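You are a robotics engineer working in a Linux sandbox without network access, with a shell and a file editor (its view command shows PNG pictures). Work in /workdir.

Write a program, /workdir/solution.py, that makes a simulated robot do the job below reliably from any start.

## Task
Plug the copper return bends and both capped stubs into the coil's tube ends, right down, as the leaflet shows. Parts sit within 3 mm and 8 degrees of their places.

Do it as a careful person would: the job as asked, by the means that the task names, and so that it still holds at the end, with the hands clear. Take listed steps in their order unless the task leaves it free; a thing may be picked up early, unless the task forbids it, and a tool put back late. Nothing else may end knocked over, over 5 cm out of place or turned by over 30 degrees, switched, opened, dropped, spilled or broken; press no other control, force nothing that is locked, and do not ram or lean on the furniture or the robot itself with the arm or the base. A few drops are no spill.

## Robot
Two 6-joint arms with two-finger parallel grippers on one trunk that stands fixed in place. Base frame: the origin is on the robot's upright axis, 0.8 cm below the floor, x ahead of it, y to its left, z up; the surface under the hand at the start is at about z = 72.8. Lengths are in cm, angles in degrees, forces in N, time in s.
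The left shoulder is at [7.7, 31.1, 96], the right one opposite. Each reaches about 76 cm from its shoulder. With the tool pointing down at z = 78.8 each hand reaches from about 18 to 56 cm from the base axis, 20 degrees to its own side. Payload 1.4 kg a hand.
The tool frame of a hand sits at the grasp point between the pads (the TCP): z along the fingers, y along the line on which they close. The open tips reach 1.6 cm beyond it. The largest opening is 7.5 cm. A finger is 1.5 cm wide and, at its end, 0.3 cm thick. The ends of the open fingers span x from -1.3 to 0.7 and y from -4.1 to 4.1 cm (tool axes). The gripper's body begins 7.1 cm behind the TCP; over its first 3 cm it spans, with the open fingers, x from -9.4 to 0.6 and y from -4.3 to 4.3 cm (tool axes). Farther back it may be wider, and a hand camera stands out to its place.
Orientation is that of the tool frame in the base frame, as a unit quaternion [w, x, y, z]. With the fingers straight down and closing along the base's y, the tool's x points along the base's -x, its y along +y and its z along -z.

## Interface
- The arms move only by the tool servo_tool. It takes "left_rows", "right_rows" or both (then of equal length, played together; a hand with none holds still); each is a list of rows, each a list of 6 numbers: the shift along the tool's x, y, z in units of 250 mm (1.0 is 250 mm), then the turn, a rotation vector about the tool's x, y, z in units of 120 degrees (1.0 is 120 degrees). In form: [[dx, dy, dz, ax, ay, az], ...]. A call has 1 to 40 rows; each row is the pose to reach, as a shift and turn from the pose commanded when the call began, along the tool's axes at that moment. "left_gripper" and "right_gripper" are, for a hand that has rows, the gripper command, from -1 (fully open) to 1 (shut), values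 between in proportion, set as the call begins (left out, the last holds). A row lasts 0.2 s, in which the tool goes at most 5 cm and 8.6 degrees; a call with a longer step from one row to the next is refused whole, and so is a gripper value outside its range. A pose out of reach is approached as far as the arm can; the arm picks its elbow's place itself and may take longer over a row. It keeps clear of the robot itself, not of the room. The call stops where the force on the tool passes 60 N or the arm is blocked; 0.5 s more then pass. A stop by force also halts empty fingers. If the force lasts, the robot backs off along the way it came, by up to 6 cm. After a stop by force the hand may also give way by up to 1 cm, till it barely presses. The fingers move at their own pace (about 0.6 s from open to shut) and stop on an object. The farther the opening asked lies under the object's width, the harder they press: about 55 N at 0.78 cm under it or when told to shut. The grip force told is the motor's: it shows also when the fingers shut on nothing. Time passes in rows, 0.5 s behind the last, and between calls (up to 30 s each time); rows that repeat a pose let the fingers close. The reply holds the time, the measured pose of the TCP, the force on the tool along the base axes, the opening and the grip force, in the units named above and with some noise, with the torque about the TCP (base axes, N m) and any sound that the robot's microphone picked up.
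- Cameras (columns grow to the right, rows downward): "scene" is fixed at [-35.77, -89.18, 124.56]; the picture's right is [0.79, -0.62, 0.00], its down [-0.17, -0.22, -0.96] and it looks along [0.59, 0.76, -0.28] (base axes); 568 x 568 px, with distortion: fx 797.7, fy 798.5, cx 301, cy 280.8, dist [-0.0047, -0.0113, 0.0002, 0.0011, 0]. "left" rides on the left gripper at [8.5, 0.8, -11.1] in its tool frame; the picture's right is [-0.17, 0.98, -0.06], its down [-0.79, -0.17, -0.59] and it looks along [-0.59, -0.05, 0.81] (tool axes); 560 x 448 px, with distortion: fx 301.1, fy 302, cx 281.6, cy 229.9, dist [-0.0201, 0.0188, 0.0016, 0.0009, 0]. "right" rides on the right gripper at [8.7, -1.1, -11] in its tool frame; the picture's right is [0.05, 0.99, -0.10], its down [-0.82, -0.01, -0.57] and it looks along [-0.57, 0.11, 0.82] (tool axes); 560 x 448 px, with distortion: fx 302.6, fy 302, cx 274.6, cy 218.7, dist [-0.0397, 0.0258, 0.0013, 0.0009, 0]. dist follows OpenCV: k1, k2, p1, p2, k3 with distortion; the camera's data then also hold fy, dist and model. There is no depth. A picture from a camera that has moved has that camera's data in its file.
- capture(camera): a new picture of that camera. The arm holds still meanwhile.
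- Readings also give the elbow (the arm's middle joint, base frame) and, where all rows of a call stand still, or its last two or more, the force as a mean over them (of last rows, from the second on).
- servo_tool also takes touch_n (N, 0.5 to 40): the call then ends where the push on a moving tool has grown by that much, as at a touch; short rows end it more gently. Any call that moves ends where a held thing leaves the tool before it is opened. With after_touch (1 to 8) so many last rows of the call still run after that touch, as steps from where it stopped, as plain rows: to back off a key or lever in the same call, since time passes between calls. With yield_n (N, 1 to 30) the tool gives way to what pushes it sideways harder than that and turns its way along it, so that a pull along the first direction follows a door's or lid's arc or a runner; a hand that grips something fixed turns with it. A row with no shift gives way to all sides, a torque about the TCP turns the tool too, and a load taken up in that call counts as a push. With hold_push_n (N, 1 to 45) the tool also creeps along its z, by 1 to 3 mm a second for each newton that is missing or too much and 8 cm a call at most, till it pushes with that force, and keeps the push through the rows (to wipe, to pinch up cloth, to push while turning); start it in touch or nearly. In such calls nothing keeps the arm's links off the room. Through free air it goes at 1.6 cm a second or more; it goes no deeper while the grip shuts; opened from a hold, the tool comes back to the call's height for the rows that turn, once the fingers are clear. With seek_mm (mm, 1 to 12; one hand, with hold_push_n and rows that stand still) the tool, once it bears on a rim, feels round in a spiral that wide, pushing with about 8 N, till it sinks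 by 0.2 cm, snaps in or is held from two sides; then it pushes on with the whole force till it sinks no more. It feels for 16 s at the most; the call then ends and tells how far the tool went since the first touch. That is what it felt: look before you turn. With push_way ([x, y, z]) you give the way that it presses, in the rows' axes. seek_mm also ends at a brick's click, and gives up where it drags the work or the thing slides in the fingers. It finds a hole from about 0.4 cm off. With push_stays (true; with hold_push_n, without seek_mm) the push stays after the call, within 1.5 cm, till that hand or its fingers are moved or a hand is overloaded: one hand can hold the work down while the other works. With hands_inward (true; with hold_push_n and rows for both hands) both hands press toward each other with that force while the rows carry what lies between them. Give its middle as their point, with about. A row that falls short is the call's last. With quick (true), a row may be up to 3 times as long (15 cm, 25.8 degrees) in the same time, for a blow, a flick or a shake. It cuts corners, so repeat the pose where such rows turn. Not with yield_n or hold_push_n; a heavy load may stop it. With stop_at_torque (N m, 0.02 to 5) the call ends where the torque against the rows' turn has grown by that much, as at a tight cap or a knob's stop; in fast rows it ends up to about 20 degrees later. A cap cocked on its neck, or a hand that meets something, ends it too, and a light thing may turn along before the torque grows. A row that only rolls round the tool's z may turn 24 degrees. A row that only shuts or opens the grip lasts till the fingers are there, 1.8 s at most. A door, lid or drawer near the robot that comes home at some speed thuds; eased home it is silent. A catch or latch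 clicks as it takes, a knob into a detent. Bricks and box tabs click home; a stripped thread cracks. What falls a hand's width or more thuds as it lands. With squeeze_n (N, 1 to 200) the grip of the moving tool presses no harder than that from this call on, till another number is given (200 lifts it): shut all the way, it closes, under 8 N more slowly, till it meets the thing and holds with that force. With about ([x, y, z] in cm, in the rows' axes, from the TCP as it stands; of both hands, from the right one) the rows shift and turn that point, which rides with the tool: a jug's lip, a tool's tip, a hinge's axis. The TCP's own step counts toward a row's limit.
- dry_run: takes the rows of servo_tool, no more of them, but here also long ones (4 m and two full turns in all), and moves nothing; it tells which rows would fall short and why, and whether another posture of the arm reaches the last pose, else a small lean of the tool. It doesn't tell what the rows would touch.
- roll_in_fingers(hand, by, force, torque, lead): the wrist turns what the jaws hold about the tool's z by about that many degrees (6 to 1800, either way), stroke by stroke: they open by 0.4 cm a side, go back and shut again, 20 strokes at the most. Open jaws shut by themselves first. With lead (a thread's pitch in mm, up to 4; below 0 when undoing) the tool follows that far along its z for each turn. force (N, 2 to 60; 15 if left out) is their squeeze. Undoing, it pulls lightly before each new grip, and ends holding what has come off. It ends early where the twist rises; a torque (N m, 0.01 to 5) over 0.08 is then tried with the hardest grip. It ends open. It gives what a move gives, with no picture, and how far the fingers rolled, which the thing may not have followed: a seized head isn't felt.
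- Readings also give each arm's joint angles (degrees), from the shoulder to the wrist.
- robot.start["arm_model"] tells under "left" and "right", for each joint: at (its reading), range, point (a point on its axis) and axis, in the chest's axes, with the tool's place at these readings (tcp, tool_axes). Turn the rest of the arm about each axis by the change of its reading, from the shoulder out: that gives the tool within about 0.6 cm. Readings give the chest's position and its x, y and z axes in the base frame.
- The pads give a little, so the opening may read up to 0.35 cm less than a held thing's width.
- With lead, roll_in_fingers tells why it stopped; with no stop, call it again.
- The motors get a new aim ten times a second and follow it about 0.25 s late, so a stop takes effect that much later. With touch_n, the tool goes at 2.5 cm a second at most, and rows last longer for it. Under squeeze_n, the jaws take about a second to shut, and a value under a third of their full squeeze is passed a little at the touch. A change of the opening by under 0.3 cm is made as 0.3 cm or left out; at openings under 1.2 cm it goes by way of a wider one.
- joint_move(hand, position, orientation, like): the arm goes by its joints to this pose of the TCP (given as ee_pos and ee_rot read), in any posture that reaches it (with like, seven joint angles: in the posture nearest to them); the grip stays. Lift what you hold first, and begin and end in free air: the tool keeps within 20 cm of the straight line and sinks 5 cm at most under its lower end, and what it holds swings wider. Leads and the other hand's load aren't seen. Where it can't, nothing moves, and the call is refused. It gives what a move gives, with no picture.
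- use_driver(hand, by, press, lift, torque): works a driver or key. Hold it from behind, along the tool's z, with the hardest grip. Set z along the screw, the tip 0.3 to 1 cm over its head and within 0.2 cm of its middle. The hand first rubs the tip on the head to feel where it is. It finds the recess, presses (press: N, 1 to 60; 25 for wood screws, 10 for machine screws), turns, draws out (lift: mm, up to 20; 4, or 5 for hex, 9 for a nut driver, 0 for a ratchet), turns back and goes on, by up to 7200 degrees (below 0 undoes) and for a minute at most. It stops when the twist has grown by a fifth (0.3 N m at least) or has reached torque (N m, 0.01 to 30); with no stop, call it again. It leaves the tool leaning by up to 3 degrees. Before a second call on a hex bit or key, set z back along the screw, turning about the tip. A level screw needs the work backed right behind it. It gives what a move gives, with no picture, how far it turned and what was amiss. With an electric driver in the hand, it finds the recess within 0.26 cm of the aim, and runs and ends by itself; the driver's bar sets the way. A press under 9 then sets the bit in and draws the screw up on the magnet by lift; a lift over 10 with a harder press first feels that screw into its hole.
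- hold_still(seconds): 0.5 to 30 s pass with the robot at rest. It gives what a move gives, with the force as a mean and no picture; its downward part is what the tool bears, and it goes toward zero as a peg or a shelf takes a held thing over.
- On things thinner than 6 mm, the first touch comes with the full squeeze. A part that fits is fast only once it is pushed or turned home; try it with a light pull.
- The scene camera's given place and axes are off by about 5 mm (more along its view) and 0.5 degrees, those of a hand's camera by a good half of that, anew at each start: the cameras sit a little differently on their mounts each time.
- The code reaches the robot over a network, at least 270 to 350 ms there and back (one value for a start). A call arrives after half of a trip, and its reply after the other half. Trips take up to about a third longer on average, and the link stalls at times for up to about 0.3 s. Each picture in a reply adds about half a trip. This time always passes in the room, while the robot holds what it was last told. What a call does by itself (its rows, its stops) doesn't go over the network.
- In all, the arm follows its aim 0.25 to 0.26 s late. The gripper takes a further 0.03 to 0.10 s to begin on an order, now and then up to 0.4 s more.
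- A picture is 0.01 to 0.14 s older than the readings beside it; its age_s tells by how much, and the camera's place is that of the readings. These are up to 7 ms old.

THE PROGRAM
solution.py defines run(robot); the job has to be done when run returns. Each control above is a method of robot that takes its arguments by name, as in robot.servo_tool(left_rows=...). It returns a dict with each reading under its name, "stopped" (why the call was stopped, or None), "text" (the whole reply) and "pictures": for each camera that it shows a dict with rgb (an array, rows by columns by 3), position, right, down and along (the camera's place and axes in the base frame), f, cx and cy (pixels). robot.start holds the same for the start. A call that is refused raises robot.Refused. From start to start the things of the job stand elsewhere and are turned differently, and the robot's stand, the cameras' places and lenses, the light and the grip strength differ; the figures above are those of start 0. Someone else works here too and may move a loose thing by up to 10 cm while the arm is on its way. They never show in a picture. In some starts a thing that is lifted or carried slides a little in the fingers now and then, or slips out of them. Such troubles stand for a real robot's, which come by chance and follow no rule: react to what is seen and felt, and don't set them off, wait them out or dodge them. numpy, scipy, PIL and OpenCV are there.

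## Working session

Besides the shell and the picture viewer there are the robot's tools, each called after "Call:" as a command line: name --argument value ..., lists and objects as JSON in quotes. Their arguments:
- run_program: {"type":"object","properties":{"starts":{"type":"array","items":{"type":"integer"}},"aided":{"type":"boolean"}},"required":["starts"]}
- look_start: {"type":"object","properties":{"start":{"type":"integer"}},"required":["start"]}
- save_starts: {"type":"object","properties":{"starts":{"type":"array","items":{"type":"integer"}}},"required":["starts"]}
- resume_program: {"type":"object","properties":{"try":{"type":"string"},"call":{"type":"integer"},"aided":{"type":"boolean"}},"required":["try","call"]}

Start 0 reads:
time: 0.0
left_ee_pos: [26.67, 46.18, 99.51]
left_ee_rot: [-0.005, -0.005, 1.0, 0.004]
left_force: [0.6, 0.5, 0.3]
left_moment: [0.02, 0.02, -0.02]
left_opening: 7.5
left_finger_force: 0.0
left_joint angles: [-32.5, 6.1, 0.0, 94.9, 79.3, 90.7, -31.9]
left_elbow: [9.99, 32.61, 122.3]
right_ee_pos: [29.66, -14.81, 99.82]
right_ee_rot: [-0.003, -0.008, 1.0, 0.005]
right_force: [-0.5, -0.2, -0.4]
right_moment: [0.03, 0.03, -0.02]
right_opening: 7.5
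right_finger_force: 0.0
right_joint angles: [28.2, 10.4, 0.0, 89.1, 80.5, 89.3, 27.3]
right_elbow: [12.01, -26.78, 122.0]
chest position: [0.0, 0.0, 96.0]
chest axes: [[1.0, 0.0005, 0.0], [-0.0005, 1.0, 0.0], [0.0, 0.0, 1.0]]
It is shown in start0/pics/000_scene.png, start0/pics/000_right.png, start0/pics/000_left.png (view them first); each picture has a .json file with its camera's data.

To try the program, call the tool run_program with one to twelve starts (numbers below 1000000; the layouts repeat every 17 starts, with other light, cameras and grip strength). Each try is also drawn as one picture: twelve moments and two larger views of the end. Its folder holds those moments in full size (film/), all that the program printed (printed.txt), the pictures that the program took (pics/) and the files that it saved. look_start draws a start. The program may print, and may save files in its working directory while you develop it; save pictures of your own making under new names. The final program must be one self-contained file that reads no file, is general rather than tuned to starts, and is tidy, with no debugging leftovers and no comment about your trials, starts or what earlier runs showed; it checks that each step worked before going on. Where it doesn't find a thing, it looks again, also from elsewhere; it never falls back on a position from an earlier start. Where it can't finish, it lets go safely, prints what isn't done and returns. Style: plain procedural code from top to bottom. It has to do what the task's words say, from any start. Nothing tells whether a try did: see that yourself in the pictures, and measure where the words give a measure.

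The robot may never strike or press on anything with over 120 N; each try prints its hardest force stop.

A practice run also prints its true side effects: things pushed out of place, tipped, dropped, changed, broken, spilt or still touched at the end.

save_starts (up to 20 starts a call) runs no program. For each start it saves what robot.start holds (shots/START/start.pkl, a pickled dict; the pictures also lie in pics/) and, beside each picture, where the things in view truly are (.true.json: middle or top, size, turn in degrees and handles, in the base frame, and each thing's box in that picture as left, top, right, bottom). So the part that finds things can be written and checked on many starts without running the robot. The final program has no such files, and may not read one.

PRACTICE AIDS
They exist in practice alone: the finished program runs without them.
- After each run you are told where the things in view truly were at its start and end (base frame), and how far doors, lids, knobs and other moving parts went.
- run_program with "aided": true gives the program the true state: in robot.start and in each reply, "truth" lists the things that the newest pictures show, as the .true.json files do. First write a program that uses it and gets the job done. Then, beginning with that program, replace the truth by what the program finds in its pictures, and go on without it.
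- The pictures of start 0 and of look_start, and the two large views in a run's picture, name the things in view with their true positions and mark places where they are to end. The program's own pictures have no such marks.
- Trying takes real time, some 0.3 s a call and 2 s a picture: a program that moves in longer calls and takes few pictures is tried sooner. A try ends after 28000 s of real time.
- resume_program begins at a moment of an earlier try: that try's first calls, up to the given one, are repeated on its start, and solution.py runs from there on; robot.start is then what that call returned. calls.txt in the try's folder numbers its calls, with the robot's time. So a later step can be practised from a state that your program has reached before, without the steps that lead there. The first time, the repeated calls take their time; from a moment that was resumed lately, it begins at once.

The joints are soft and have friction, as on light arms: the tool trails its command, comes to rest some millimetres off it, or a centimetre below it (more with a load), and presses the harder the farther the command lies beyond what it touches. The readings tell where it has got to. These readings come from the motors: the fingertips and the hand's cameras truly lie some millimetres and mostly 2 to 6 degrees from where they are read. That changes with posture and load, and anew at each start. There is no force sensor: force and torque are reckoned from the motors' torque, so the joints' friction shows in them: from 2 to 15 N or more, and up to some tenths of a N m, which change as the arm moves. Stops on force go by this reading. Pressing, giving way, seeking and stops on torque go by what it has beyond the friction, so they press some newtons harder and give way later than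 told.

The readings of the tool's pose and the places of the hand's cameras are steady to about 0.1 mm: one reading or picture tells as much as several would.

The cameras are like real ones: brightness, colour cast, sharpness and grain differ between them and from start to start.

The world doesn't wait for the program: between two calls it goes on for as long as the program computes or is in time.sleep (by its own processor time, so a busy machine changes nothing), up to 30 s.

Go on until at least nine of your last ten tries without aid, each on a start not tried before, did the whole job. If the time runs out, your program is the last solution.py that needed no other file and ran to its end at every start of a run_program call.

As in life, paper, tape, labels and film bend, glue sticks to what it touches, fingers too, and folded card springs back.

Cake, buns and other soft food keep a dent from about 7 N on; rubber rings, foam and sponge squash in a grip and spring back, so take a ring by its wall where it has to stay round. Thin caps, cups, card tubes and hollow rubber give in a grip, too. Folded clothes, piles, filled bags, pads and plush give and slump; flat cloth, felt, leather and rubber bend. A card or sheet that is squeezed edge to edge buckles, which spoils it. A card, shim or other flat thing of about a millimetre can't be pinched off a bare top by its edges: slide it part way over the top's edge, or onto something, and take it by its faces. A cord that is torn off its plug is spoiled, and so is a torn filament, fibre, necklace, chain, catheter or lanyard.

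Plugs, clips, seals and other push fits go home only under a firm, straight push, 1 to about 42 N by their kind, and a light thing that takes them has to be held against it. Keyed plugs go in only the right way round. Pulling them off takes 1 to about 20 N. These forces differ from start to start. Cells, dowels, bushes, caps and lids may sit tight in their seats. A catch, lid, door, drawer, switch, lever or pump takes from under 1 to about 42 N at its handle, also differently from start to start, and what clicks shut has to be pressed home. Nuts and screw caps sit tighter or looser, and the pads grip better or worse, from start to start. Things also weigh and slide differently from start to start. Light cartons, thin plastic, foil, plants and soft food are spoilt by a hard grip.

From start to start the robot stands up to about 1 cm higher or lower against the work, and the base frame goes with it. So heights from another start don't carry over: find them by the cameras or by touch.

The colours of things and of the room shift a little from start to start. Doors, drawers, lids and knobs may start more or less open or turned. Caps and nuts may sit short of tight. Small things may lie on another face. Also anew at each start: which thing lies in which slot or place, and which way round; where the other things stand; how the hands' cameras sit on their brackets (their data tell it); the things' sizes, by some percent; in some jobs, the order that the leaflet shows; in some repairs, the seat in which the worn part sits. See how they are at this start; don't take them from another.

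```bash
cd /workdir; ls -laR . | head -50; cat start0/pics/*.json; nproc; python3 -c "import cv2, scipy, numpy; print(cv2.__version__, scipy.__version__, numpy.__version__)"; pip list 2>/dev/null
```

```text
.:
total 16
drwxr-xr-x  4 agent agent 4096 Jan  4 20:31 .
drwxr-xr-x 22 root  root  4096 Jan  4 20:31 ..
drwxr-xr-x  2 agent agent 4096 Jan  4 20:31 pics
drwxr-xr-x  3 agent agent 4096 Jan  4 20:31 start0

./pics:
total 8
drwxr-xr-x 2 agent agent 4096 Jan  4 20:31 .
drwxr-xr-x 4 agent agent 4096 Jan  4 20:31 ..

./start0:
total 12
drwxr-xr-x 3 agent agent 4096 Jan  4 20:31 .
drwxr-xr-x 4 agent agent 4096 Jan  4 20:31 ..
drwxr-xr-x 2 agent agent 4096 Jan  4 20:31 pics

./start0/pics:
total 1216
drwxr-xr-x 2 agent agent   4096 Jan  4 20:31 .
drwxr-xr-x 3 agent agent   4096 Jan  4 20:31 ..
-rw-r--r-- 1 agent agent    275 Jan  1  1970 000_left.json
-rw-r--r-- 1 agent agent 321802 Jan  1  1970 000_left.png
-rw-r--r-- 1 agent agent    275 Jan  1  1970 000_right.json
-rw-r--r-- 1 agent agent 388041 Jan  1  1970 000_right.png
-rw-r--r-- 1 agent agent    273 Jan  1  1970 000_scene.json
-rw-r--r-- 1 agent agent 510228 Jan  1  1970 000_scene.png
{"position": [18.22, 46.82, 110.75], "right": [0.1572, 0.9852, 0.0691], "down": [0.7986, -0.1679, 0.5778], "along": [0.5809, -0.0356, -0.8132], "f": 301.1, "cx": 281.6, "cy": 229.9, "fy": 302.0, "dist": [-0.0201, 0.0188, 0.0016, 0.0009, 0], "model": "radial", "age_s": 0.028}{"position": [21.21, -16.42, 110.89], "right": [-0.0691, 0.9917, 0.1084], "down": [0.825, -0.0043, 0.5651], "along": [0.5609, 0.1285, -0.8179], "f": 302.6, "cx": 274.6, "cy": 218.7, "fy": 302.0, "dist": [-0.0397, 0.0258, 0.0013, 0.0009, 0], "model": "radial", "age_s": 0.032}{"position": [-35.77, -89.18, 124.56], "right": [0.787, -0.617, 0.0], "down": [-0.1741, -0.222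, -0.9594], "along": [0.5919, 0.755, -0.2821], "f": 797.7, "cx": 301.0, "cy": 280.8, "fy": 798.5, "dist": [-0.0047, -0.0113, 0.0002, 0.0011, 0], "model": "radial", "age_s": 0.063}2
4.12.0 1.16.1 2.3.5
```

View /workdir/start0/pics/000_scene.png

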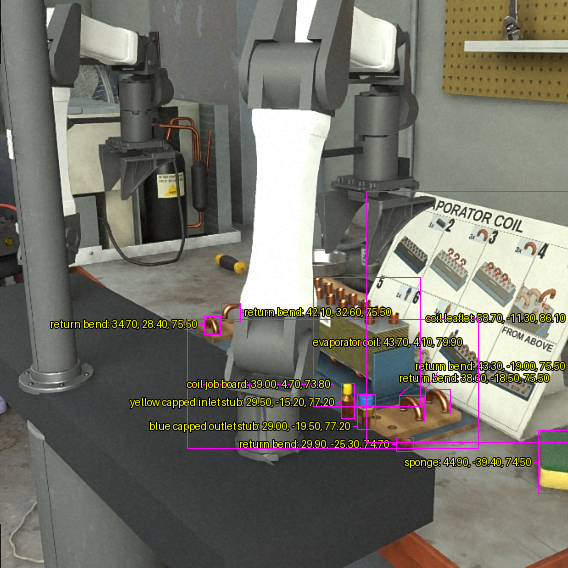

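View /workdir/start0/pics/000_right.png

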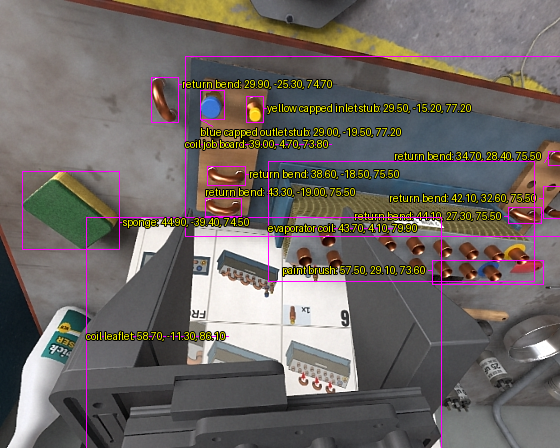

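View /workdir/start0/pics/000_left.png

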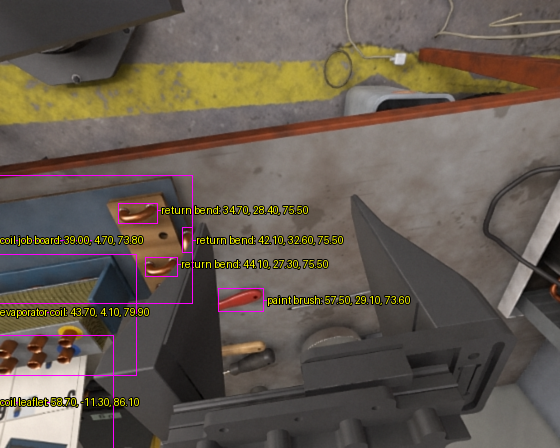

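Call:
save_starts --starts '[0,1,2,3,4,5,6,7,8,9,10,11,12,13,14,15,16]'

```text
shots/0: start.pkl, pics/000_scene.true.json, pics/000_right.true.json, pics/000_left.true.json
shots/1: start.pkl, pics/000_scene.true.json, pics/000_right.true.json, pics/000_left.true.json
shots/2: start.pkl, pics/000_scene.true.json, pics/000_right.true.json, pics/000_left.true.json
shots/3: start.pkl, pics/000_scene.true.json, pics/000_right.true.json, pics/000_left.true.json
shots/4: start.pkl, pics/000_scene.true.json, pics/000_right.true.json, pics/000_left.true.json
shots/5: start.pkl, pics/000_scene.true.json, pics/000_right.true.json, pics/000_left.true.json
shots/6: start.pkl, pics/000_scene.true.json, pics/000_right.true.json, pics/000_left.true.json
shots/7: start.pkl, pics/000_scene.true.json, pics/000_right.true.json, pics/000_left.true.json
shots/8: start.pkl, pics/000_scene.true.json, pics/000_right.true.json, pics/000_left.true.json
shots/9: start.pkl, pics/000_scene.true.json, pics/000_right.true.json, pics/000_left.true.json
shots/10: start.pkl, pics/000_scene.true.json, pics/000_right.true.json, pics/000_left.true.json
shots/11: start.pkl, pics/000_scene.true.json, pics/000_right.true.json, pics/000_left.true.json
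shots/12: start.pkl, pics/000_scene.true.json, pics/000_right.true.json, pics/000_left.true.json
shots/13: start.pkl, pics/000_scene.true.json, pics/000_right.true.json, pics/000_left.true.json
shots/14: start.pkl, pics/000_scene.true.json, pics/000_right.true.json, pics/000_left.true.json
shots/15: start.pkl, pics/000_scene.true.json, pics/000_right.true.json, pics/000_left.true.json
shots/16: start.pkl, pics/000_scene.true.json, pics/000_right.true.json, pics/000_left.true.json
```

```bash
cd /workdir; ls -R shots | head -40; cat shots/0/pics/*.true.json
```

```text
shots:
0
1
10
11
12
13
14
15
16
2
3
4
5
6
7
8
9

shots/0:
pics
start.pkl

shots/0/pics:
000_left.json
000_left.png
000_left.true.json
000_right.json
000_right.png
000_right.true.json
000_scene.json
000_scene.png
000_scene.true.json

shots/1:
pics
start.pkl

shots/1/pics:
000_left.json
{"time_s": 0.0, "things": [{"name": "return bend", "centre": [34.7, 28.4, 75.5], "size": [4.8, 1.2, 3.7], "yaw": 83.0, "tilt": 0, "foot_top_z": [73.7, 77.3], "box": [118, 203, 157, 223]}, {"name": "return bend", "centre": [42.1, 32.6, 75.5], "size": [4.8, 1.2, 3.7], "yaw": -10.0, "tilt": 0, "foot_top_z": [73.7, 77.3], "box": [182, 227, 192, 252]}, {"name": "return bend", "centre": [44.1, 27.3, 75.5], "size": [4.8, 1.2, 3.7], "yaw": 83.0, "tilt": 0, "foot_top_z": [73.7, 77.3], "box": [145, 257, 177, 276]}, {"name": "return bend", "centre": [29.9, -25.3, 74.7], "size": [4.8, 1.2, 3.7], "yaw": -165.0, "tilt": 0, "foot_top_z": [72.8, 76.5]}, {"name": "return bend", "centre": [38.6, -18.5, 75.5], "size": [4.8, 1.2, 3.7], "yaw": 83.0, "tilt": 0, "foot_top_z": [73.7, 77.3]}, {"name": "return bend", "centre": [43.3, -19.0, 75.5], "size": [4.8, 1.2, 3.7], "yaw": 83.0, "tilt": 0, "foot_top_z": [73.7, 77.3]}, {"name": "yellow capped inlet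 stub", "centre": [29.5, -15.2, 77.2], "size": [1.8, 1.8, 7.0], "yaw": 11.0, "tilt": 0, "foot_top_z": [73.7, 80.6]}, {"name": "blue capped outlet stub", "centre": [29.0, -19.5, 77.2], "size": [2.4, 2.0, 7.0], "yaw": 61.0, "tilt": 0, "foot_top_z": [73.7, 80.6]}, {"name": "evaporator coil", "centre": [43.7, 4.1, 79.9], "size": [32.7, 9.4, 12.5], "yaw": -97.0, "tilt": 0, "foot_top_z": [73.7, 86.2], "box": [-10, 254, 136, 375]}, {"name": "coil leaflet", "centre": [58.7, -11.3, 86.1], "size": [42.0, 19.3, 26.5], "yaw": -97.0, "tilt": 0, "foot_top_z": [72.8, 99.4], "box": [-14, 335, 113, 467]}, {"name": "coil job board", "centre": [39.0, 4.7, 73.8], "size": [56.5, 20.7, 1.9], "yaw": -97.0, "tilt": 0, "foot_top_z": [72.8, 74.7], "box": [-9, 175, 192, 303]}, {"name": "sponge", "centre": [44.9, -39.4, 74.5], "corners": [[50.3, -39.0, 75.7], [46.7, -34.3, 73.2], [39.5, -39.7, 73.2], [43.2, -44.5, 74.6]], "top_z": 76.0}, {"name": "paint brush", "centre": [57.5, 29.1, 73.6], "size": [20.5, 4.8, 1.6], "yaw": -86.0, "tilt": 0, "foot_top_z": [72.8, 74.4], "handles": [[57.1, 35.1, 73.5]], "box": [218, 288, 263, 311]}]}{"time_s": 0.0, "things": [{"name": "return bend", "centre": [34.7, 28.4, 75.5], "size": [4.8, 1.2, 3.7], "yaw": 83.0, "tilt": 0, "foot_top_z": [73.7, 77.3], "box": [548, 151, 566, 165]}, {"name": "return bend", "centre": [42.1, 32.6, 75.5], "size": [4.8, 1.2, 3.7], "yaw": -10.0, "tilt": 0, "foot_top_z": [73.7, 77.3], "box": [543, 186, 566, 218]}, {"name": "return bend", "centre": [44.1, 27.3, 75.5], "size": [4.8, 1.2, 3.7], "yaw": 83.0, "tilt": 0, "foot_top_z": [73.7, 77.3], "box": [508, 207, 541, 223]}, {"name": "return bend", "centre": [29.9, -25.3, 74.7], "size": [4.8, 1.2, 3.7], "yaw": -165.0, "tilt": 0, "foot_top_z": [72.8, 76.5], "box": [151, 77, 178, 122]}, {"name":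 "return bend", "centre": [38.6, -18.5, 75.5], "size": [4.8, 1.2, 3.7], "yaw": 83.0, "tilt": 0, "foot_top_z": [73.7, 77.3], "box": [207, 166, 245, 185]}, {"name": "return bend", "centre": [43.3, -19.0, 75.5], "size": [4.8, 1.2, 3.7], "yaw": 83.0, "tilt": 0, "foot_top_z": [73.7, 77.3], "box": [205, 198, 241, 216]}, {"name": "yellow capped inlet stub", "centre": [29.5, -15.2, 77.2], "size": [1.8, 1.8, 7.0], "yaw": 11.0, "tilt": 0, "foot_top_z": [73.7, 80.6], "box": [246, 96, 263, 122]}, {"name": "blue capped outlet stub", "centre": [29.0, -19.5, 77.2], "size": [2.4, 2.0, 7.0], "yaw": 61.0, "tilt": 0, "foot_top_z": [73.7, 80.6], "box": [200, 90, 224, 119]}, {"name": "evaporator coil", "centre": [43.7, 4.1, 79.9], "size": [32.7, 9.4, 12.5], "yaw": -97.0, "tilt": 0, "foot_top_z": [73.7, 86.2], "box": [268, 161, 534, 281]}, {"name": "coil leaflet", "centre": [58.7, -11.3, 86.1], "size": [42.0, 19.3, 26.5], "yaw": -97.0, "tilt": 0, "foot_top_z": [72.8, 99.4], "box": [86, 217, 441, 450]}, {"name": "coil job board", "centre": [39.0, 4.7, 73.8], "size": [56.5, 20.7, 1.9], "yaw": -97.0, "tilt": 0, "foot_top_z": [72.8, 74.7], "box": [185, 56, 567, 236]}, {"name": "sponge", "centre": [44.9, -39.4, 74.5], "corners": [[50.3, -39.0, 75.7], [46.7, -34.3, 73.2], [39.5, -39.7, 73.2], [43.2, -44.5, 74.6]], "top_z": 76.0, "box": [22, 171, 119, 249]}, {"name": "paint brush", "centre": [57.5, 29.1, 73.6], "size": [20.5, 4.8, 1.6], "yaw": -86.0, "tilt": 0, "foot_top_z": [72.8, 74.4], "handles": [[57.1, 35.1, 73.5]], "box": [432, 260, 543, 284]}]}{"time_s": 0.0, "things": [{"name": "return bend", "centre": [34.7, 28.4, 75.5], "size": [4.8, 1.2, 3.7], "yaw": 83.0, "tilt": 0, "foot_top_z": [73.7, 77.3], "box": [204, 316, 220, 334]}, {"name": "return bend", "centre": [42.1, 32.6, 75.5], "size": [4.8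, 1.2, 3.7], "yaw": -10.0, "tilt": 0, "foot_top_z": [73.7, 77.3], "box": [221, 303, 240, 321]}, {"name": "return bend", "centre": [44.1, 27.3, 75.5], "size": [4.8, 1.2, 3.7], "yaw": 83.0, "tilt": 0, "foot_top_z": [73.7, 77.3]}, {"name": "return bend", "centre": [29.9, -25.3, 74.7], "size": [4.8, 1.2, 3.7], "yaw": -165.0, "tilt": 0, "foot_top_z": [72.8, 76.5], "box": [396, 437, 413, 451]}, {"name": "return bend", "centre": [38.6, -18.5, 75.5], "size": [4.8, 1.2, 3.7], "yaw": 83.0, "tilt": 0, "foot_top_z": [73.7, 77.3], "box": [399, 395, 424, 421]}, {"name": "return bend", "centre": [43.3, -19.0, 75.5], "size": [4.8, 1.2, 3.7], "yaw": 83.0, "tilt": 0, "foot_top_z": [73.7, 77.3], "box": [425, 389, 450, 413]}, {"name": "yellow capped inlet stub", "centre": [29.5, -15.2, 77.2], "size": [1.8, 1.8, 7.0], "yaw": 11.0, "tilt": 0, "foot_top_z": [73.7, 80.6], "box": [341, 383, 354, 418]}, {"name": "blue capped outlet stub", "centre": [29.0, -19.5, 77.2], "size": [2.4, 2.0, 7.0], "yaw": 61.0, "tilt": 0, "foot_top_z": [73.7, 80.6], "box": [357, 394, 375, 429]}, {"name": "evaporator coil", "centre": [43.7, 4.1, 79.9], "size": [32.7, 9.4, 12.5], "yaw": -97.0, "tilt": 0, "foot_top_z": [73.7, 86.2], "box": [313, 277, 420, 406]}, {"name": "coil leaflet", "centre": [58.7, -11.3, 86.1], "size": [42.0, 19.3, 26.5], "yaw": -97.0, "tilt": 0, "foot_top_z": [72.8, 99.4], "box": [366, 191, 603, 442]}, {"name": "coil job board", "centre": [39.0, 4.7, 73.8], "size": [56.5, 20.7, 1.9], "yaw": -97.0, "tilt": 0, "foot_top_z": [72.8, 74.7], "box": [187, 319, 478, 448]}, {"name": "sponge", "centre": [44.9, -39.4, 74.5], "corners": [[50.3, -39.0, 75.7], [46.7, -34.3, 73.2], [39.5, -39.7, 73.2], [43.2, -44.5, 74.6]], "top_z": 76.0, "box": [538, 430, 597, 493]}, {"name": "paint brush", "centre": [57.5, 29.1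, 73.6], "size": [20.5, 4.8, 1.6], "yaw": -86.0, "tilt": 0, "foot_top_z": [72.8, 74.4], "handles": [[57.1, 35.1, 73.5]]}]}
```

```bash
cd /workdir; mkdir -p dev v; cat > dev/sum.py <<'E'
import json,glob,pickle,sys
for s in range(17):
    d=json.load(open(f'shots/{s}/pics/000_scene.true.json'))
    st=pickle.load(open(f'shots/{s}/start.pkl','rb'))
    print('---',s, st['left_ee_pos'], st['right_ee_pos'])
    for t in d['things']:
        print('  ',t['name'],t['centre'],t.get('size'),t.get('yaw'),t.get('tilt'),t.get('foot_top_z'))
st=pickle.load(open(f'shots/0/start.pkl','rb'))
for k,v in st.items():
    if k!='pictures': print(k,v)
for k,v in st['pictures'].items(): print(k,{a:b for a,b in v.items() if a!='rgb'})
E
python3 dev/sum.py
```

```text
--- 0 [26.67, 46.18, 99.51] [29.66, -14.81, 99.82]
   return bend [34.7, 28.4, 75.5] [4.8, 1.2, 3.7] 83.0 0 [73.7, 77.3]
   return bend [42.1, 32.6, 75.5] [4.8, 1.2, 3.7] -10.0 0 [73.7, 77.3]
   return bend [44.1, 27.3, 75.5] [4.8, 1.2, 3.7] 83.0 0 [73.7, 77.3]
   return bend [29.9, -25.3, 74.7] [4.8, 1.2, 3.7] -165.0 0 [72.8, 76.5]
   return bend [38.6, -18.5, 75.5] [4.8, 1.2, 3.7] 83.0 0 [73.7, 77.3]
   return bend [43.3, -19.0, 75.5] [4.8, 1.2, 3.7] 83.0 0 [73.7, 77.3]
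   yellow capped inlet stub [29.5, -15.2, 77.2] [1.8, 1.8, 7.0] 11.0 0 [73.7, 80.6]
   blue capped outlet stub [29.0, -19.5, 77.2] [2.4, 2.0, 7.0] 61.0 0 [73.7, 80.6]
   evaporator coil [43.7, 4.1, 79.9] [32.7, 9.4, 12.5] -97.0 0 [73.7, 86.2]
   coil leaflet [58.7, -11.3, 86.1] [42.0, 19.3, 26.5] -97.0 0 [72.8, 99.4]
   coil job board [39.0, 4.7, 73.8] [56.5, 20.7, 1.9] -97.0 0 [72.8, 74.7]
   sponge [44.9, -39.4, 74.5] None None None None
   paint brush [57.5, 29.1, 73.6] [20.5, 4.8, 1.6] -86.0 0 [72.8, 74.4]
--- 1 [26.03, 8.87, 101.67] [32.93, -25.94, 101.01]
   return bend [40.6, 4.6, 74.4] [4.9, 1.2, 3.8] -58.0 0 [72.5, 76.3]
   return bend [38.5, 14.8, 74.4] [4.9, 1.2, 3.8] 54.0 0 [72.5, 76.3]
   return bend [48.1, 26.5, 74.4] [4.9, 1.2, 3.8] 86.0 0 [72.5, 76.3]
   return bend [52.9, 26.2, 74.4] [4.9, 1.2, 3.8] 86.0 0 [72.5, 76.3]
   return bend [41.7, -27.0, 73.5] [4.9, 1.2, 3.8] -2.0 0 [71.6, 75.4]
   return bend [45.1, -20.7, 74.4] [4.9, 1.2, 3.8] 86.0 0 [72.5, 76.3]
   return bend [48.9, -28.2, 73.5] [4.9, 1.2, 3.8] 166.0 0 [71.6, 75.4]
   yellow capped inlet stub [33.0, -20.7, 76.1] [1.8, 1.8, 7.1] 67.0 0 [72.5, 79.7]
   blue capped outlet stub [32.1, -23.6, 76.1] [2.4, 2.1, 7.1] 44.0 0 [72.5, 79.7]
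   evaporator coil [49.0, 2.8, 78.9] [33.6, 9.7, 12.9] -94.0 0 [72.5, 85.4]
   coil job board [44.2, 3.1, 72.6] [58.0, 21.3, 1.9] -94.0 0 [71.6, 73.6]
   coil leaflet [64.7, -11.8, 84.9] [42.0, 19.3, 26.5] -94.0 0 [71.6, 98.2]
   sponge [56.1, -45.7, 73.3] None None None None
--- 2 [26.79, 46.2, 98.57] [25.7, -46.54, 98.33]
   return bend [37.5, 26.6, 74.2] [4.7, 1.2, 3.6] 95.0 0 [72.4, 76.1]
   return bend [42.2, 27.0, 74.2] [4.7, 1.2, 3.6] 95.0 0 [72.4, 76.1]
   return bend [46.8, 27.5, 74.2] [4.7, 1.2, 3.6] 95.0 0 [72.4, 76.1]
   return bend [51.5, 27.9, 74.2] [4.7, 1.2, 3.6] 95.0 0 [72.4, 76.1]
   return bend [44.4, -23.5, 74.2] [4.7, 1.2, 3.6] 24.0 0 [72.4, 76.1]
   return bend [43.4, -28.8, 73.4] [4.7, 1.2, 3.6] -47.0 0 [71.6, 75.2]
   return bend [55.5, -17.7, 74.2] [4.7, 1.2, 3.6] 95.0 0 [72.4, 76.1]
   yellow capped inlet stub [42.2, -11.9, 75.9] [1.8, 1.8, 6.9] -92.0 0 [72.4, 79.3]
   blue capped outlet stub [39.4, -22.5, 75.9] [2.3, 2.0, 6.9] 123.0 0 [72.4, 79.3]
--- 3 [34.59, 24.02, 99.87] [26.66, -3.81, 99.97]
   return bend [29.7, 30.7, 75.5] [4.9, 1.2, 3.7] 12.0 0 [73.6, 77.3]
   return bend [34.9, 36.8, 75.5] [4.9, 1.2, 3.7] 96.0 0 [73.6, 77.3]
   return bend [39.7, 37.3, 75.5] [4.9, 1.2, 3.7] 96.0 0 [73.6, 77.3]
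   return bend [45.4, 43.3, 75.1] [4.9, 1.2, 3.7] -49.0 14 [72.7, 77.5]
   return bend [39.8, -18.1, 73.3] [4.9, 1.2, 3.7] 4.0 91 [72.7, 74.0]
   return bend [44.5, -9.5, 75.5] [4.9, 1.2, 3.7] 96.0 0 [73.6, 77.3]
   return bend [49.3, -9.0, 75.5] [4.9, 1.2, 3.7] 96.0 0 [73.6, 77.3]
   yellow capped inlet stub [32.4, -3.5, 77.2] [1.8, 1.8, 7.1] -48.0 0 [73.6, 80.7]
   blue capped outlet stub [34.4, -14.8, 77.2] [2.4, 2.1, 7.1] -73.0 0 [73.6, 80.7]
   evaporator coil [44.5, 14.2, 80.0] [33.4, 9.6, 12.8] -84.0 0 [73.6, 86.4]
   coil job board [39.7, 13.7, 73.7] [57.6, 21.1, 1.9] -84.0 0 [72.7, 74.7]
   paint brush [53.7, 41.8, 73.6] [23.6, 5.5, 1.8] -85.0 0 [72.7, 74.5]
   coil leaflet [61.0, 3.7, 86.0] [42.0, 19.3, 26.5] -84.0 0 [72.7, 99.3]
   wire brush [62.7, 39.1, 74.8] [27.4, 3.1, 4.1] -84.0 0 [72.7, 76.9]
   sponge [55.3, -26.5, 74.4] None None None None
--- 4 [24.97, 48.22, 99.3] [27.17, -44.24, 101.32]
   return bend [44.7, 29.3, 74.0] [5.0, 1.3, 3.9] -68.0 0 [72.1, 75.9]
   return bend [48.5, 36.0, 74.0] [5.0, 1.3, 3.9] 91.0 0 [72.1, 75.9]
   return bend [53.5, 36.1, 74.0] [5.0, 1.3, 3.9] 91.0 0 [72.1, 75.9]
   return bend [61.1, 36.6, 74.0] [5.0, 1.3, 3.9] -87.0 0 [72.1, 75.9]
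   return bend [49.5, -12.7, 74.0] [5.0, 1.3, 3.9] 91.0 0 [72.1, 75.9]
   return bend [54.4, -12.6, 74.0] [5.0, 1.3, 3.9] 91.0 0 [72.1, 75.9]
   return bend [60.6, -20.4, 73.1] [5.0, 1.3, 3.9] 78.0 0 [71.2, 75.0]
   yellow capped inlet stub [40.3, -13.8, 74.8] [1.9, 1.9, 7.4] -56.0 0 [71.2, 78.5]
   blue capped outlet stub [44.4, -17.2, 75.7] [2.5, 2.2, 7.4] 164.0 0 [72.1, 79.4]
--- 5 [23.91, 49.08, 101.36] [28.34, -43.39, 98.29]
   return bend [41.4, 30.1, 74.2] [4.8, 1.2, 3.7] 75.0 0 [72.4, 76.0]
   return bend [45.3, 29.8, 74.2] [4.8, 1.2, 3.7] -59.0 0 [72.4, 76.0]
   return bend [51.5, 39.0, 74.2] [4.8, 1.2, 3.7] 94.0 0 [72.4, 76.0]
   return bend [56.2, 39.4, 74.2] [4.8, 1.2, 3.7] 94.0 0 [72.4, 76.0]
   return bend [51.6, -15.1, 73.4] [4.8, 1.2, 3.7] -84.0 0 [71.5, 75.2]
   return bend [55.1, -7.2, 74.2] [4.8, 1.2, 3.7] 94.0 0 [72.4, 76.0]
   return bend [61.0, -14.4, 73.4] [4.8, 1.2, 3.7] 137.0 0 [71.5, 75.2]
   yellow capped inlet stub [43.2, -6.6, 75.9] [1.8, 1.8, 7.0] -177.0 0 [72.4, 79.4]
   blue capped outlet stub [43.7, -12.7, 75.9] [2.4, 2.0, 7.0] -17.0 0 [72.4, 79.4]
--- 6 [27.05, 3.27, 100.27] [20.74, -50.81, 99.86]
   return bend [39.2, 16.4, 74.5] [5.1, 1.3, 3.9] 85.0 0 [72.6, 76.5]
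   return bend [39.7, 21.6, 74.5] [5.1, 1.3, 3.9] -6.0 0 [72.6, 76.5]
   return bend [47.5, 26.1, 72.3] [5.1, 1.3, 3.9] -37.0 91 [71.6, 73.0]
   return bend [52.7, 22.1, 74.1] [5.1, 1.3, 3.9] 93.0 14 [71.7, 76.6]
   return bend [40.3, -32.5, 74.5] [5.1, 1.3, 3.9] 85.0 0 [72.6, 76.5]
   return bend [45.2, -32.9, 74.5] [5.1, 1.3, 3.9] 85.0 0 [72.6, 76.5]
   return bend [50.2, -33.3, 74.5] [5.1, 1.3, 3.9] 85.0 0 [72.6, 76.5]
   yellow capped inlet stub [35.5, -29.8, 76.3] [1.9, 1.9, 7.4] -106.0 0 [72.6, 80.0]
   blue capped outlet stub [33.4, -36.9, 76.3] [2.5, 2.2, 7.4] -54.0 0 [72.6, 80.0]
   evaporator coil [49.6, -8.8, 79.2] [34.6, 9.9, 13.2] -95.0 0 [72.6, 85.8]
   coil job board [44.7, -8.5, 72.7] [59.7, 21.9, 2.0] -95.0 0 [71.7, 73.7]
--- 7 [27.96, 43.37, 99.75] [32.29, -22.61, 99.75]
   return bend [40.3, 14.6, 75.4] [4.9, 1.2, 3.8] -42.0 0 [73.5, 77.3]
   return bend [44.2, 22.4, 75.4] [4.9, 1.2, 3.8] 90.0 0 [73.5, 77.3]
   return bend [48.3, 28.9, 74.5] [4.9, 1.2, 3.8] 16.0 0 [72.6, 76.4]
   return bend [54.7, 29.3, 74.5] [4.9, 1.2, 3.8] -26.0 0 [72.6, 76.4]
   return bend [44.0, -25.3, 75.4] [4.9, 1.2, 3.8] 90.0 0 [73.5, 77.3]
   return bend [48.9, -25.3, 75.4] [4.9, 1.2, 3.8] 90.0 0 [73.5, 77.3]
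   return bend [53.8, -25.3, 75.4] [4.9, 1.2, 3.8] 90.0 0 [73.5, 77.3]
   yellow capped inlet stub [36.2, -20.7, 77.1] [1.8, 1.8, 7.2] -159.0 0 [73.5, 80.7]
   blue capped outlet stub [39.2, -27.5, 77.1] [2.4, 2.1, 7.2] -22.0 0 [73.5, 80.7]
   evaporator coil [51.4, -1.5, 80.0] [33.8, 9.7, 12.9] -90.0 0 [73.5, 86.4]
   coil job board [46.5, -1.5, 73.6] [58.4, 21.4, 1.9] -90.0 0 [72.6, 74.6]
   coil leaflet [68.0, -15.0, 85.9] [42.0, 19.3, 26.5] -90.0 0 [72.6, 99.2]
--- 8 [25.25, 10.47, 101.5] [25.45, -47.77, 98.41]
   return bend [37.7, 15.0, 74.3] [4.8, 1.2, 3.7] -117.0 0 [72.5, 76.2]
   return bend [42.2, 27.5, 74.3] [4.8, 1.2, 3.7] 87.0 0 [72.5, 76.2]
   return bend [35.6, 34.7, 73.5] [4.8, 1.2, 3.7] -164.0 0 [71.7, 75.3]
   return bend [51.5, 27.0, 74.3] [4.8, 1.2, 3.7] 87.0 0 [72.5, 76.2]
   return bend [39.8, -18.5, 74.3] [4.8, 1.2, 3.7] 87.0 0 [72.5, 76.2]
   return bend [44.5, -18.8, 74.3] [4.8, 1.2, 3.7] 87.0 0 [72.5, 76.2]
   return bend [49.7, -26.0, 74.0] [4.8, 1.2, 3.7] -90.0 13 [71.6, 76.3]
   yellow capped inlet stub [31.3, -12.7, 75.1] [1.8, 1.8, 7.0] -148.0 0 [71.7, 78.6]
   blue capped outlet stub [30.6, -25.7, 75.1] [2.4, 2.0, 7.0] -122.0 0 [71.7, 78.6]
   evaporator coil [48.0, 4.1, 78.8] [32.7, 9.4, 12.5] -93.0 0 [72.5, 85.0]
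   coil job board [43.3, 4.4, 72.6] [56.4, 20.7, 1.9] -93.0 0 [71.7, 73.5]
   sponge [58.4, -42.9, 73.3] None None None None
--- 9 [29.02, 42.21, 98.13] [22.94, -50.08, 98.22]
   return bend [44.6, 8.5, 74.1] [4.8, 1.2, 3.7] 91.0 0 [72.2, 75.9]
   return bend [52.9, 20.4, 74.1] [4.8, 1.2, 3.7] 84.0 0 [72.2, 75.9]
   return bend [57.6, 19.9, 74.1] [4.8, 1.2, 3.7] 84.0 0 [72.2, 75.9]
   return bend [62.3, 19.4, 74.1] [4.8, 1.2, 3.7] 84.0 0 [72.2, 75.9]
   return bend [48.0, -25.8, 74.1] [4.8, 1.2, 3.7] 84.0 0 [72.2, 75.9]
   return bend [53.3, -32.6, 72.5] [4.8, 1.2, 3.7] -37.0 78 [71.3, 73.8]
   return bend [57.4, -26.8, 74.1] [4.8, 1.2, 3.7] 84.0 0 [72.2, 75.9]
   yellow capped inlet stub [41.4, -21.4, 75.7] [1.8, 1.8, 7.0] 25.0 0 [72.2, 79.2]
   blue capped outlet stub [40.5, -31.9, 74.9] [2.4, 2.1, 7.0] 112.0 0 [71.4, 78.4]
--- 10 [25.51, 8.81, 99.01] [29.64, -14.99, 98.93]
   return bend [27.5, 11.2, 74.1] [5.0, 1.2, 3.8] -113.0 14 [71.6, 76.6]
   return bend [34.8, 10.6, 74.5] [5.0, 1.2, 3.8] -100.0 0 [72.6, 76.4]
   return bend [42.5, 23.0, 74.5] [5.0, 1.2, 3.8] 84.0 0 [72.6, 76.4]
   return bend [31.2, -16.1, 74.5] [5.0, 1.2, 3.8] -102.0 0 [72.6, 76.4]
   return bend [32.4, -32.1, 72.3] [5.0, 1.2, 3.8] -8.0 91 [71.6, 73.0]
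   return bend [37.1, -33.7, 72.3] [5.0, 1.2, 3.8] -77.0 91 [71.6, 73.0]
   yellow capped inlet stub [24.5, -15.8, 75.3] [1.9, 1.9, 7.3] -18.0 0 [71.7, 79.0]
   blue capped outlet stub [25.8, -20.7, 76.2] [2.5, 2.1, 7.3] -174.0 0 [72.6, 79.9]
   evaporator coil [42.7, -1.3, 79.1] [34.2, 9.8, 13.1] -96.0 0 [72.6, 85.7]
   coil job board [37.8, -0.8, 72.7] [59.1, 21.7, 2.0] -96.0 0 [71.7, 73.7]
   coil leaflet [57.8, -16.3, 85.0] [42.0, 19.3, 26.5] -96.0 0 [71.7, 98.2]
   sponge [48.8, -44.9, 73.3] None None None None
   paint brush [57.5, 23.8, 72.5] [21.6, 5.0, 1.6] -89.0 0 [71.7, 73.3]
--- 11 [27.94, 44.01, 99.2] [24.48, -48.23, 99.17]
   return bend [50.2, 9.0, 75.0] [5.0, 1.2, 3.8] 81.0 0 [73.1, 76.9]
   return bend [52.7, 24.2, 75.0] [5.0, 1.2, 3.8] 84.0 0 [73.1, 76.9]
   return bend [57.6, 23.6, 75.0] [5.0, 1.2, 3.8] 84.0 0 [73.1, 76.9]
   return bend [62.4, 23.1, 75.0] [5.0, 1.2, 3.8] 84.0 0 [73.1, 76.9]
   return bend [49.4, -18.9, 75.0] [5.0, 1.2, 3.8] 165.0 0 [73.1, 76.9]
   return bend [50.5, -31.9, 72.8] [5.0, 1.2, 3.8] 8.0 91 [72.1, 73.4]
   return bend [57.2, -24.7, 75.0] [5.0, 1.2, 3.8] 84.0 0 [73.1, 76.9]
   yellow capped inlet stub [42.9, -15.7, 76.7] [1.9, 1.9, 7.3] -33.0 0 [73.1, 80.3]
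   blue capped outlet stub [37.9, -22.7, 75.8] [2.5, 2.1, 7.3] 102.0 0 [72.2, 79.4]
--- 12 [27.31, 1.2, 99.38] [28.53, -27.22, 101.29]
   return bend [35.4, 10.8, 74.7] [4.8, 1.2, 3.7] 144.0 0 [72.9, 76.6]
   return bend [41.5, 16.7, 74.7] [4.8, 1.2, 3.7] -94.0 0 [72.9, 76.6]
   return bend [46.2, 16.3, 74.7] [4.8, 1.2, 3.7] 86.0 0 [72.9, 76.6]
   return bend [51.0, 15.9, 74.7] [4.8, 1.2, 3.7] 86.0 0 [72.9, 76.6]
   return bend [37.9, -29.9, 74.7] [4.8, 1.2, 3.7] 86.0 0 [72.9, 76.6]
   return bend [39.6, -37.2, 74.3] [4.8, 1.2, 3.7] -84.0 13 [71.9, 76.7]
   return bend [48.3, -38.0, 72.9] [4.8, 1.2, 3.7] 6.0 99 [71.6, 74.2]
   yellow capped inlet stub [31.6, -24.5, 76.4] [1.8, 1.8, 7.1] 33.0 0 [72.9, 79.9]
   blue capped outlet stub [29.8, -36.8, 75.5] [2.4, 2.1, 7.1] 82.0 0 [72.0, 79.1]
   evaporator coil [46.8, -7.2, 79.2] [33.2, 9.5, 12.7] -94.0 0 [72.9, 85.5]
   coil job board [42.1, -6.8, 73.0] [57.2, 21.0, 1.9] -94.0 0 [72.0, 73.9]
   coil leaflet [62.5, -21.9, 85.3] [42.0, 19.3, 26.5] -94.0 0 [72.0, 98.5]
   sponge [55.7, -49.1, 73.6] None None None None
--- 13 [28.36, 43.46, 99.92] [23.81, -48.94, 99.98]
   return bend [44.8, 12.9, 74.6] [5.1, 1.3, 3.9] 114.0 0 [72.7, 76.6]
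   return bend [53.4, 36.8, 72.4] [5.1, 1.3, 3.9] -45.0 91 [71.7, 73.1]
   return bend [55.6, 23.6, 74.6] [5.1, 1.3, 3.9] 85.0 0 [72.7, 76.6]
   return bend [60.0, 28.2, 74.6] [5.1, 1.3, 3.9] 161.0 0 [72.7, 76.5]
   return bend [46.3, -24.7, 74.6] [5.1, 1.3, 3.9] 85.0 0 [72.7, 76.6]
   return bend [52.8, -29.9, 74.6] [5.1, 1.3, 3.9] 177.0 0 [72.7, 76.6]
   return bend [56.3, -25.6, 74.6] [5.1, 1.3, 3.9] 85.0 0 [72.7, 76.5]
   yellow capped inlet stub [39.2, -19.7, 76.4] [1.9, 1.9, 7.4] 90.0 0 [72.7, 80.1]
   blue capped outlet stub [41.2, -26.6, 76.4] [2.5, 2.2, 7.4] 97.0 0 [72.7, 80.1]
--- 14 [30.63, 25.16, 98.08] [29.59, -40.42, 97.76]
   return bend [30.6, 25.3, 73.5] [4.7, 1.2, 3.6] 52.0 14 [71.2, 75.9]
   return bend [36.9, 39.8, 73.9] [4.7, 1.2, 3.6] 95.0 0 [72.1, 75.7]
   return bend [41.6, 40.2, 73.9] [4.7, 1.2, 3.6] 95.0 0 [72.1, 75.7]
   return bend [40.2, 47.9, 73.0] [4.7, 1.2, 3.6] -5.0 0 [71.2, 74.9]
   return bend [38.4, 1.9, 73.9] [4.7, 1.2, 3.6] 49.0 0 [72.1, 75.7]
   return bend [46.0, -13.1, 73.0] [4.7, 1.2, 3.6] 3.0 0 [71.2, 74.9]
   return bend [50.3, -4.8, 73.9] [4.7, 1.2, 3.6] 95.0 0 [72.1, 75.7]
   yellow capped inlet stub [34.0, -6.3, 75.5] [1.8, 1.8, 6.9] 33.0 0 [72.1, 79.0]
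   blue capped outlet stub [35.6, -14.3, 74.7] [2.3, 2.0, 6.9] -96.0 0 [71.2, 78.1]
   evaporator coil [45.9, 17.7, 78.3] [32.4, 9.3, 12.4] -85.0 0 [72.1, 84.4]
   coil job board [41.3, 17.3, 72.2] [55.8, 20.5, 1.9] -85.0 0 [71.2, 73.1]
   paint brush [54.9, 45.8, 72.0] [20.9, 4.9, 1.6] -78.0 0 [71.2, 72.8]
   sponge [58.9, -25.8, 72.9] None None None None
   coil leaflet [63.9, 5.8, 84.5] [42.0, 19.3, 26.5] -85.0 0 [71.2, 97.8]
   wire brush [63.4, 42.4, 73.2] [25.7, 2.9, 3.9] -70.0 0 [71.2, 75.1]
--- 15 [26.96, -1.51, 98.56] [27.61, -28.24, 102.64]
   return bend [35.5, 2.2, 73.9] [4.9, 1.2, 3.8] -98.0 0 [72.0, 75.8]
   return bend [43.2, 14.7, 73.9] [4.9, 1.2, 3.8] 83.0 0 [72.0, 75.8]
   return bend [48.0, 14.1, 73.9] [4.9, 1.2, 3.8] 83.0 0 [72.0, 75.8]
   return bend [52.8, 13.5, 73.9] [4.9, 1.2, 3.8] 83.0 0 [72.0, 75.8]
   return bend [37.4, -32.5, 73.9] [4.9, 1.2, 3.8] 83.0 0 [72.0, 75.8]
   return bend [41.8, -38.3, 73.9] [4.9, 1.2, 3.8] 157.0 0 [72.0, 75.8]
   return bend [47.0, -33.7, 73.9] [4.9, 1.2, 3.8] 83.0 0 [72.0, 75.8]
   yellow capped inlet stub [33.9, -25.0, 75.6] [1.8, 1.8, 7.2] -10.0 0 [72.0, 79.2]
   blue capped outlet stub [30.3, -38.8, 74.7] [2.4, 2.1, 7.2] 123.0 0 [71.1, 78.3]
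   evaporator coil [47.5, -9.8, 78.5] [33.8, 9.7, 12.9] -97.0 0 [72.0, 84.9]
   coil job board [42.7, -9.2, 72.1] [58.3, 21.4, 1.9] -97.0 0 [71.1, 73.1]
   coil leaflet [62.4, -25.2, 84.4] [42.0, 19.3, 26.5] -97.0 0 [71.1, 97.7]
   sponge [50.3, -50.9, 72.8] None None None None
--- 16 [28.73, 42.62, 97.9] [23.24, -49.75, 98.0]
   return bend [42.5, 8.1, 73.8] [4.8, 1.2, 3.7] 114.0 0 [71.9, 75.6]
   return bend [50.4, 20.4, 73.8] [4.8, 1.2, 3.7] 84.0 0 [71.9, 75.6]
   return bend [55.1, 19.9, 73.8] [4.8, 1.2, 3.7] 84.0 0 [71.9, 75.6]
   return bend [59.9, 19.4, 73.8] [4.8, 1.2, 3.7] 84.0 0 [71.9, 75.6]
   return bend [45.4, -26.1, 73.8] [4.8, 1.2, 3.7] 84.0 0 [71.9, 75.6]
   return bend [52.5, -34.3, 72.9] [4.8, 1.2, 3.7] 176.0 0 [71.1, 74.8]
   return bend [54.9, -27.1, 73.8] [4.8, 1.2, 3.7] 84.0 0 [71.9, 75.6]
   yellow capped inlet stub [41.9, -18.6, 75.4] [1.8, 1.8, 7.1] 43.0 0 [71.9, 79.0]
   blue capped outlet stub [38.2, -23.0, 75.4] [2.4, 2.1, 7.1] 20.0 0 [71.9, 79.0]
stopped None
text time: 0.0
left_ee_pos: [26.67, 46.18, 99.51]
left_ee_rot: [-0.005, -0.005, 1.0, 0.004]
left_force: [0.6, 0.5, 0.3]
left_moment: [0.02, 0.02, -0.02]
left_opening: 7.5
left_finger_force: 0.0
left_joint angles: [-32.5, 6.1, 0.0, 94.9, 79.3, 90.7, -31.9]
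left_elbow: [9.99, 32.61, 122.3]
right_ee_pos: [29.66, -14.81, 99.82]
right_ee_rot: [-0.003, -0.008, 1.0, 0.005]
right_force: [-0.5, -0.2, -0.4]
right_moment: [0.03, 0.03, -0.02]
right_opening: 7.5
right_finger_force: 0.0
right_joint angles: [28.2, 10.4, 0.0, 89.1, 80.5, 89.3, 27.3]
right_elbow: [12.01, -26.78, 122.0]
chest position: [0.0, 0.0, 96.0]
chest axes: [[1.0, 0.0005, 0.0], [-0.0005, 1.0, 0.0], [0.0, 0.0, 1.0]]
time 0.0
left_ee_pos [26.67, 46.18, 99.51]
left_ee_rot [-0.005, -0.005, 1.0, 0.004]
left_force [0.6, 0.5, 0.3]
left_moment [0.02, 0.02, -0.02]
left_opening 7.5
left_finger_force 0.0
left_joint angles [-32.5, 6.1, 0.0, 94.9, 79.3, 90.7, -31.9]
left_elbow [9.99, 32.61, 122.3]
right_ee_pos [29.66, -14.81, 99.82]
right_ee_rot [-0.003, -0.008, 1.0, 0.005]
right_force [-0.5, -0.2, -0.4]
right_moment [0.03, 0.03, -0.02]
right_opening 7.5
right_finger_force 0.0
right_joint angles [28.2, 10.4, 0.0, 89.1, 80.5, 89.3, 27.3]
right_elbow [12.01, -26.78, 122.0]
chest position [0.0, 0.0, 96.0]
chest axes [[1.0, 0.0005, 0.0], [-0.0005, 1.0, 0.0], [0.0, 0.0, 1.0]]
arm_model {'left': {'at': [-32.47, 6.08, 0.0, 94.87, 79.31, 90.7, -31.86], 'range': [[-148.0, 173.0], [-88.0, 118.0], [0.0, 0.0], [2.0, 175.0], [-88.0, 88.0], [2.0, 178.0], [-118.0, 118.0]], 'point': [[6.0, 30.0, -4.09], [7.69, 31.07, 0.0], [7.69, 31.07, 0.0], [10.05, 32.57, 26.25], [31.31, 46.1, 27.49], [34.61, 48.2, 20.07], [31.24, 46.11, 16.56]], 'axis': [[0.0, 0.0, -1.0], [-0.5368, 0.8437, 0.0], [0.0, 0.0, 0.0], [-0.5368, 0.8437, 0.0], [-0.5368, 0.8437, 0.0], [0.8437, 0.5368, -0.0046], [0.0105, -0.0079, 0.9999]], 'slides': [False, False, False, False, False, False, False], 'tcp': [26.7, 46.17, 3.5], 'tool_axes': [[-0.9999, -0.0106, 0.0104], [-0.0105, 0.9999, 0.008], [-0.0105, 0.0079, -0.9999]]}, 'right': {'at':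 [28.17, 10.42, 0.0, 89.11, 80.49, 89.27, 27.31], 'range': [[-148.0, 173.0], [-88.0, 118.0], [0.0, 0.0], [2.0, 175.0], [-88.0, 88.0], [2.0, 178.0], [-118.0, 118.0]], 'point': [[6.0, -30.0, -4.09], [7.76, -29.05, 0.0], [7.76, -29.05, 0.0], [11.97, -26.8, 25.96], [34.15, -14.92, 27.83], [37.63, -13.06, 20.43], [34.12, -14.89, 16.9]], 'axis': [[0.0, 0.0, 1.0], [-0.4721, 0.8815, 0.0], [0.0, 0.0, 0.0], [-0.4721, 0.8815, 0.0], [-0.4721, 0.8815, 0.0], [-0.8815, -0.4721, 0.0002], [-0.0063, 0.0112, -0.9999]], 'slides': [False, False, False, False, False, False, False], 'tcp': [29.64, -14.81, 3.82], 'tool_axes': [[-0.9999, -0.015, 0.0061], [-0.0149, 0.9998, 0.0113], [-0.0063, 0.0112, -0.9999]]}}
scene {'position': array([-35.77, -89.18, 124.56]), 'right': array([ 0.787, -0.617,  0.   ]), 'down': array([-0.1741, -0.222 , -0.9594]), 'along': array([ 0.5919,  0.755 , -0.2821]), 'f': 797.7, 'cx': 301.0, 'cy': 280.8, 'fy': 798.5, 'dist': array([-0.0047, -0.0113,  0.0002,  0.0011,  0.    ]), 'model': 'radial', 'age_s': 0.063}
right {'position': array([ 21.21, -16.42, 110.89]), 'right': array([-0.0691,  0.9917,  0.1084]), 'down': array([ 0.825 , -0.0043,  0.5651]), 'along': array([ 0.5609,  0.1285, -0.8179]), 'f': 302.6, 'cx': 274.6, 'cy': 218.7, 'fy': 302.0, 'dist': array([-0.0397,  0.0258,  0.0013,  0.0009,  0.    ]), 'model': 'radial', 'age_s': 0.032}
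left {'position': array([ 18.22,  46.82, 110.75]), 'right': array([0.1572, 0.9852, 0.0691]), 'down': array([ 0.7986, -0.1679,  0.5778]), 'along': array([ 0.5809, -0.0356, -0.8132]), 'f': 301.1, 'cx': 281.6, 'cy': 229.9, 'fy': 302.0, 'dist': array([-0.0201,  0.0188,  0.0016,  0.0009,  0.    ]), 'model': 'radial', 'age_s': 0.028}
```

```bash
cd /workdir; cat > dev/mont.py <<'E'
import sys,cv2,numpy as np
def mont(files,out,cols=3,scale=1.0):
    ims=[cv2.imread(f) if isinstance(f,str) else f for f in files]
    h=max(i.shape[0] for i in ims); w=max(i.shape[1] for i in ims)
    rows=(len(ims)+cols-1)//cols
    M=np.zeros((rows*h,cols*w,3),np.uint8)
    for k,i in enumerate(ims):
        M[k//cols*h:k//cols*h+i.shape[0],k%cols*w:k%cols*w+i.shape[1]]=i
        if isinstance(files[k],str): cv2.putText(M,files[k][-28:],(k%cols*w+3,k//cols*h+12),0,0.4,(0,255,255),1)
    if scale!=1: M=cv2.resize(M,None,fx=scale,fy=scale,interpolation=cv2.INTER_AREA if scale<1 else cv2.INTER_CUBIC)
    cv2.imwrite(out,M)
if __name__=='__main__':
    mont(sys.argv[4:],sys.argv[1],int(sys.argv[2]),float(sys.argv[3]))
E
python3 dev/mont.py v/a.png 3 1 shots/{0,1,2,3,4,5}/pics/000_scene.png; python3 dev/mont.py v/b.png 3 1 shots/{0,1,2,3,4,5,6,7,8}/pics/000_right.png
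```

```text
(no output)
```

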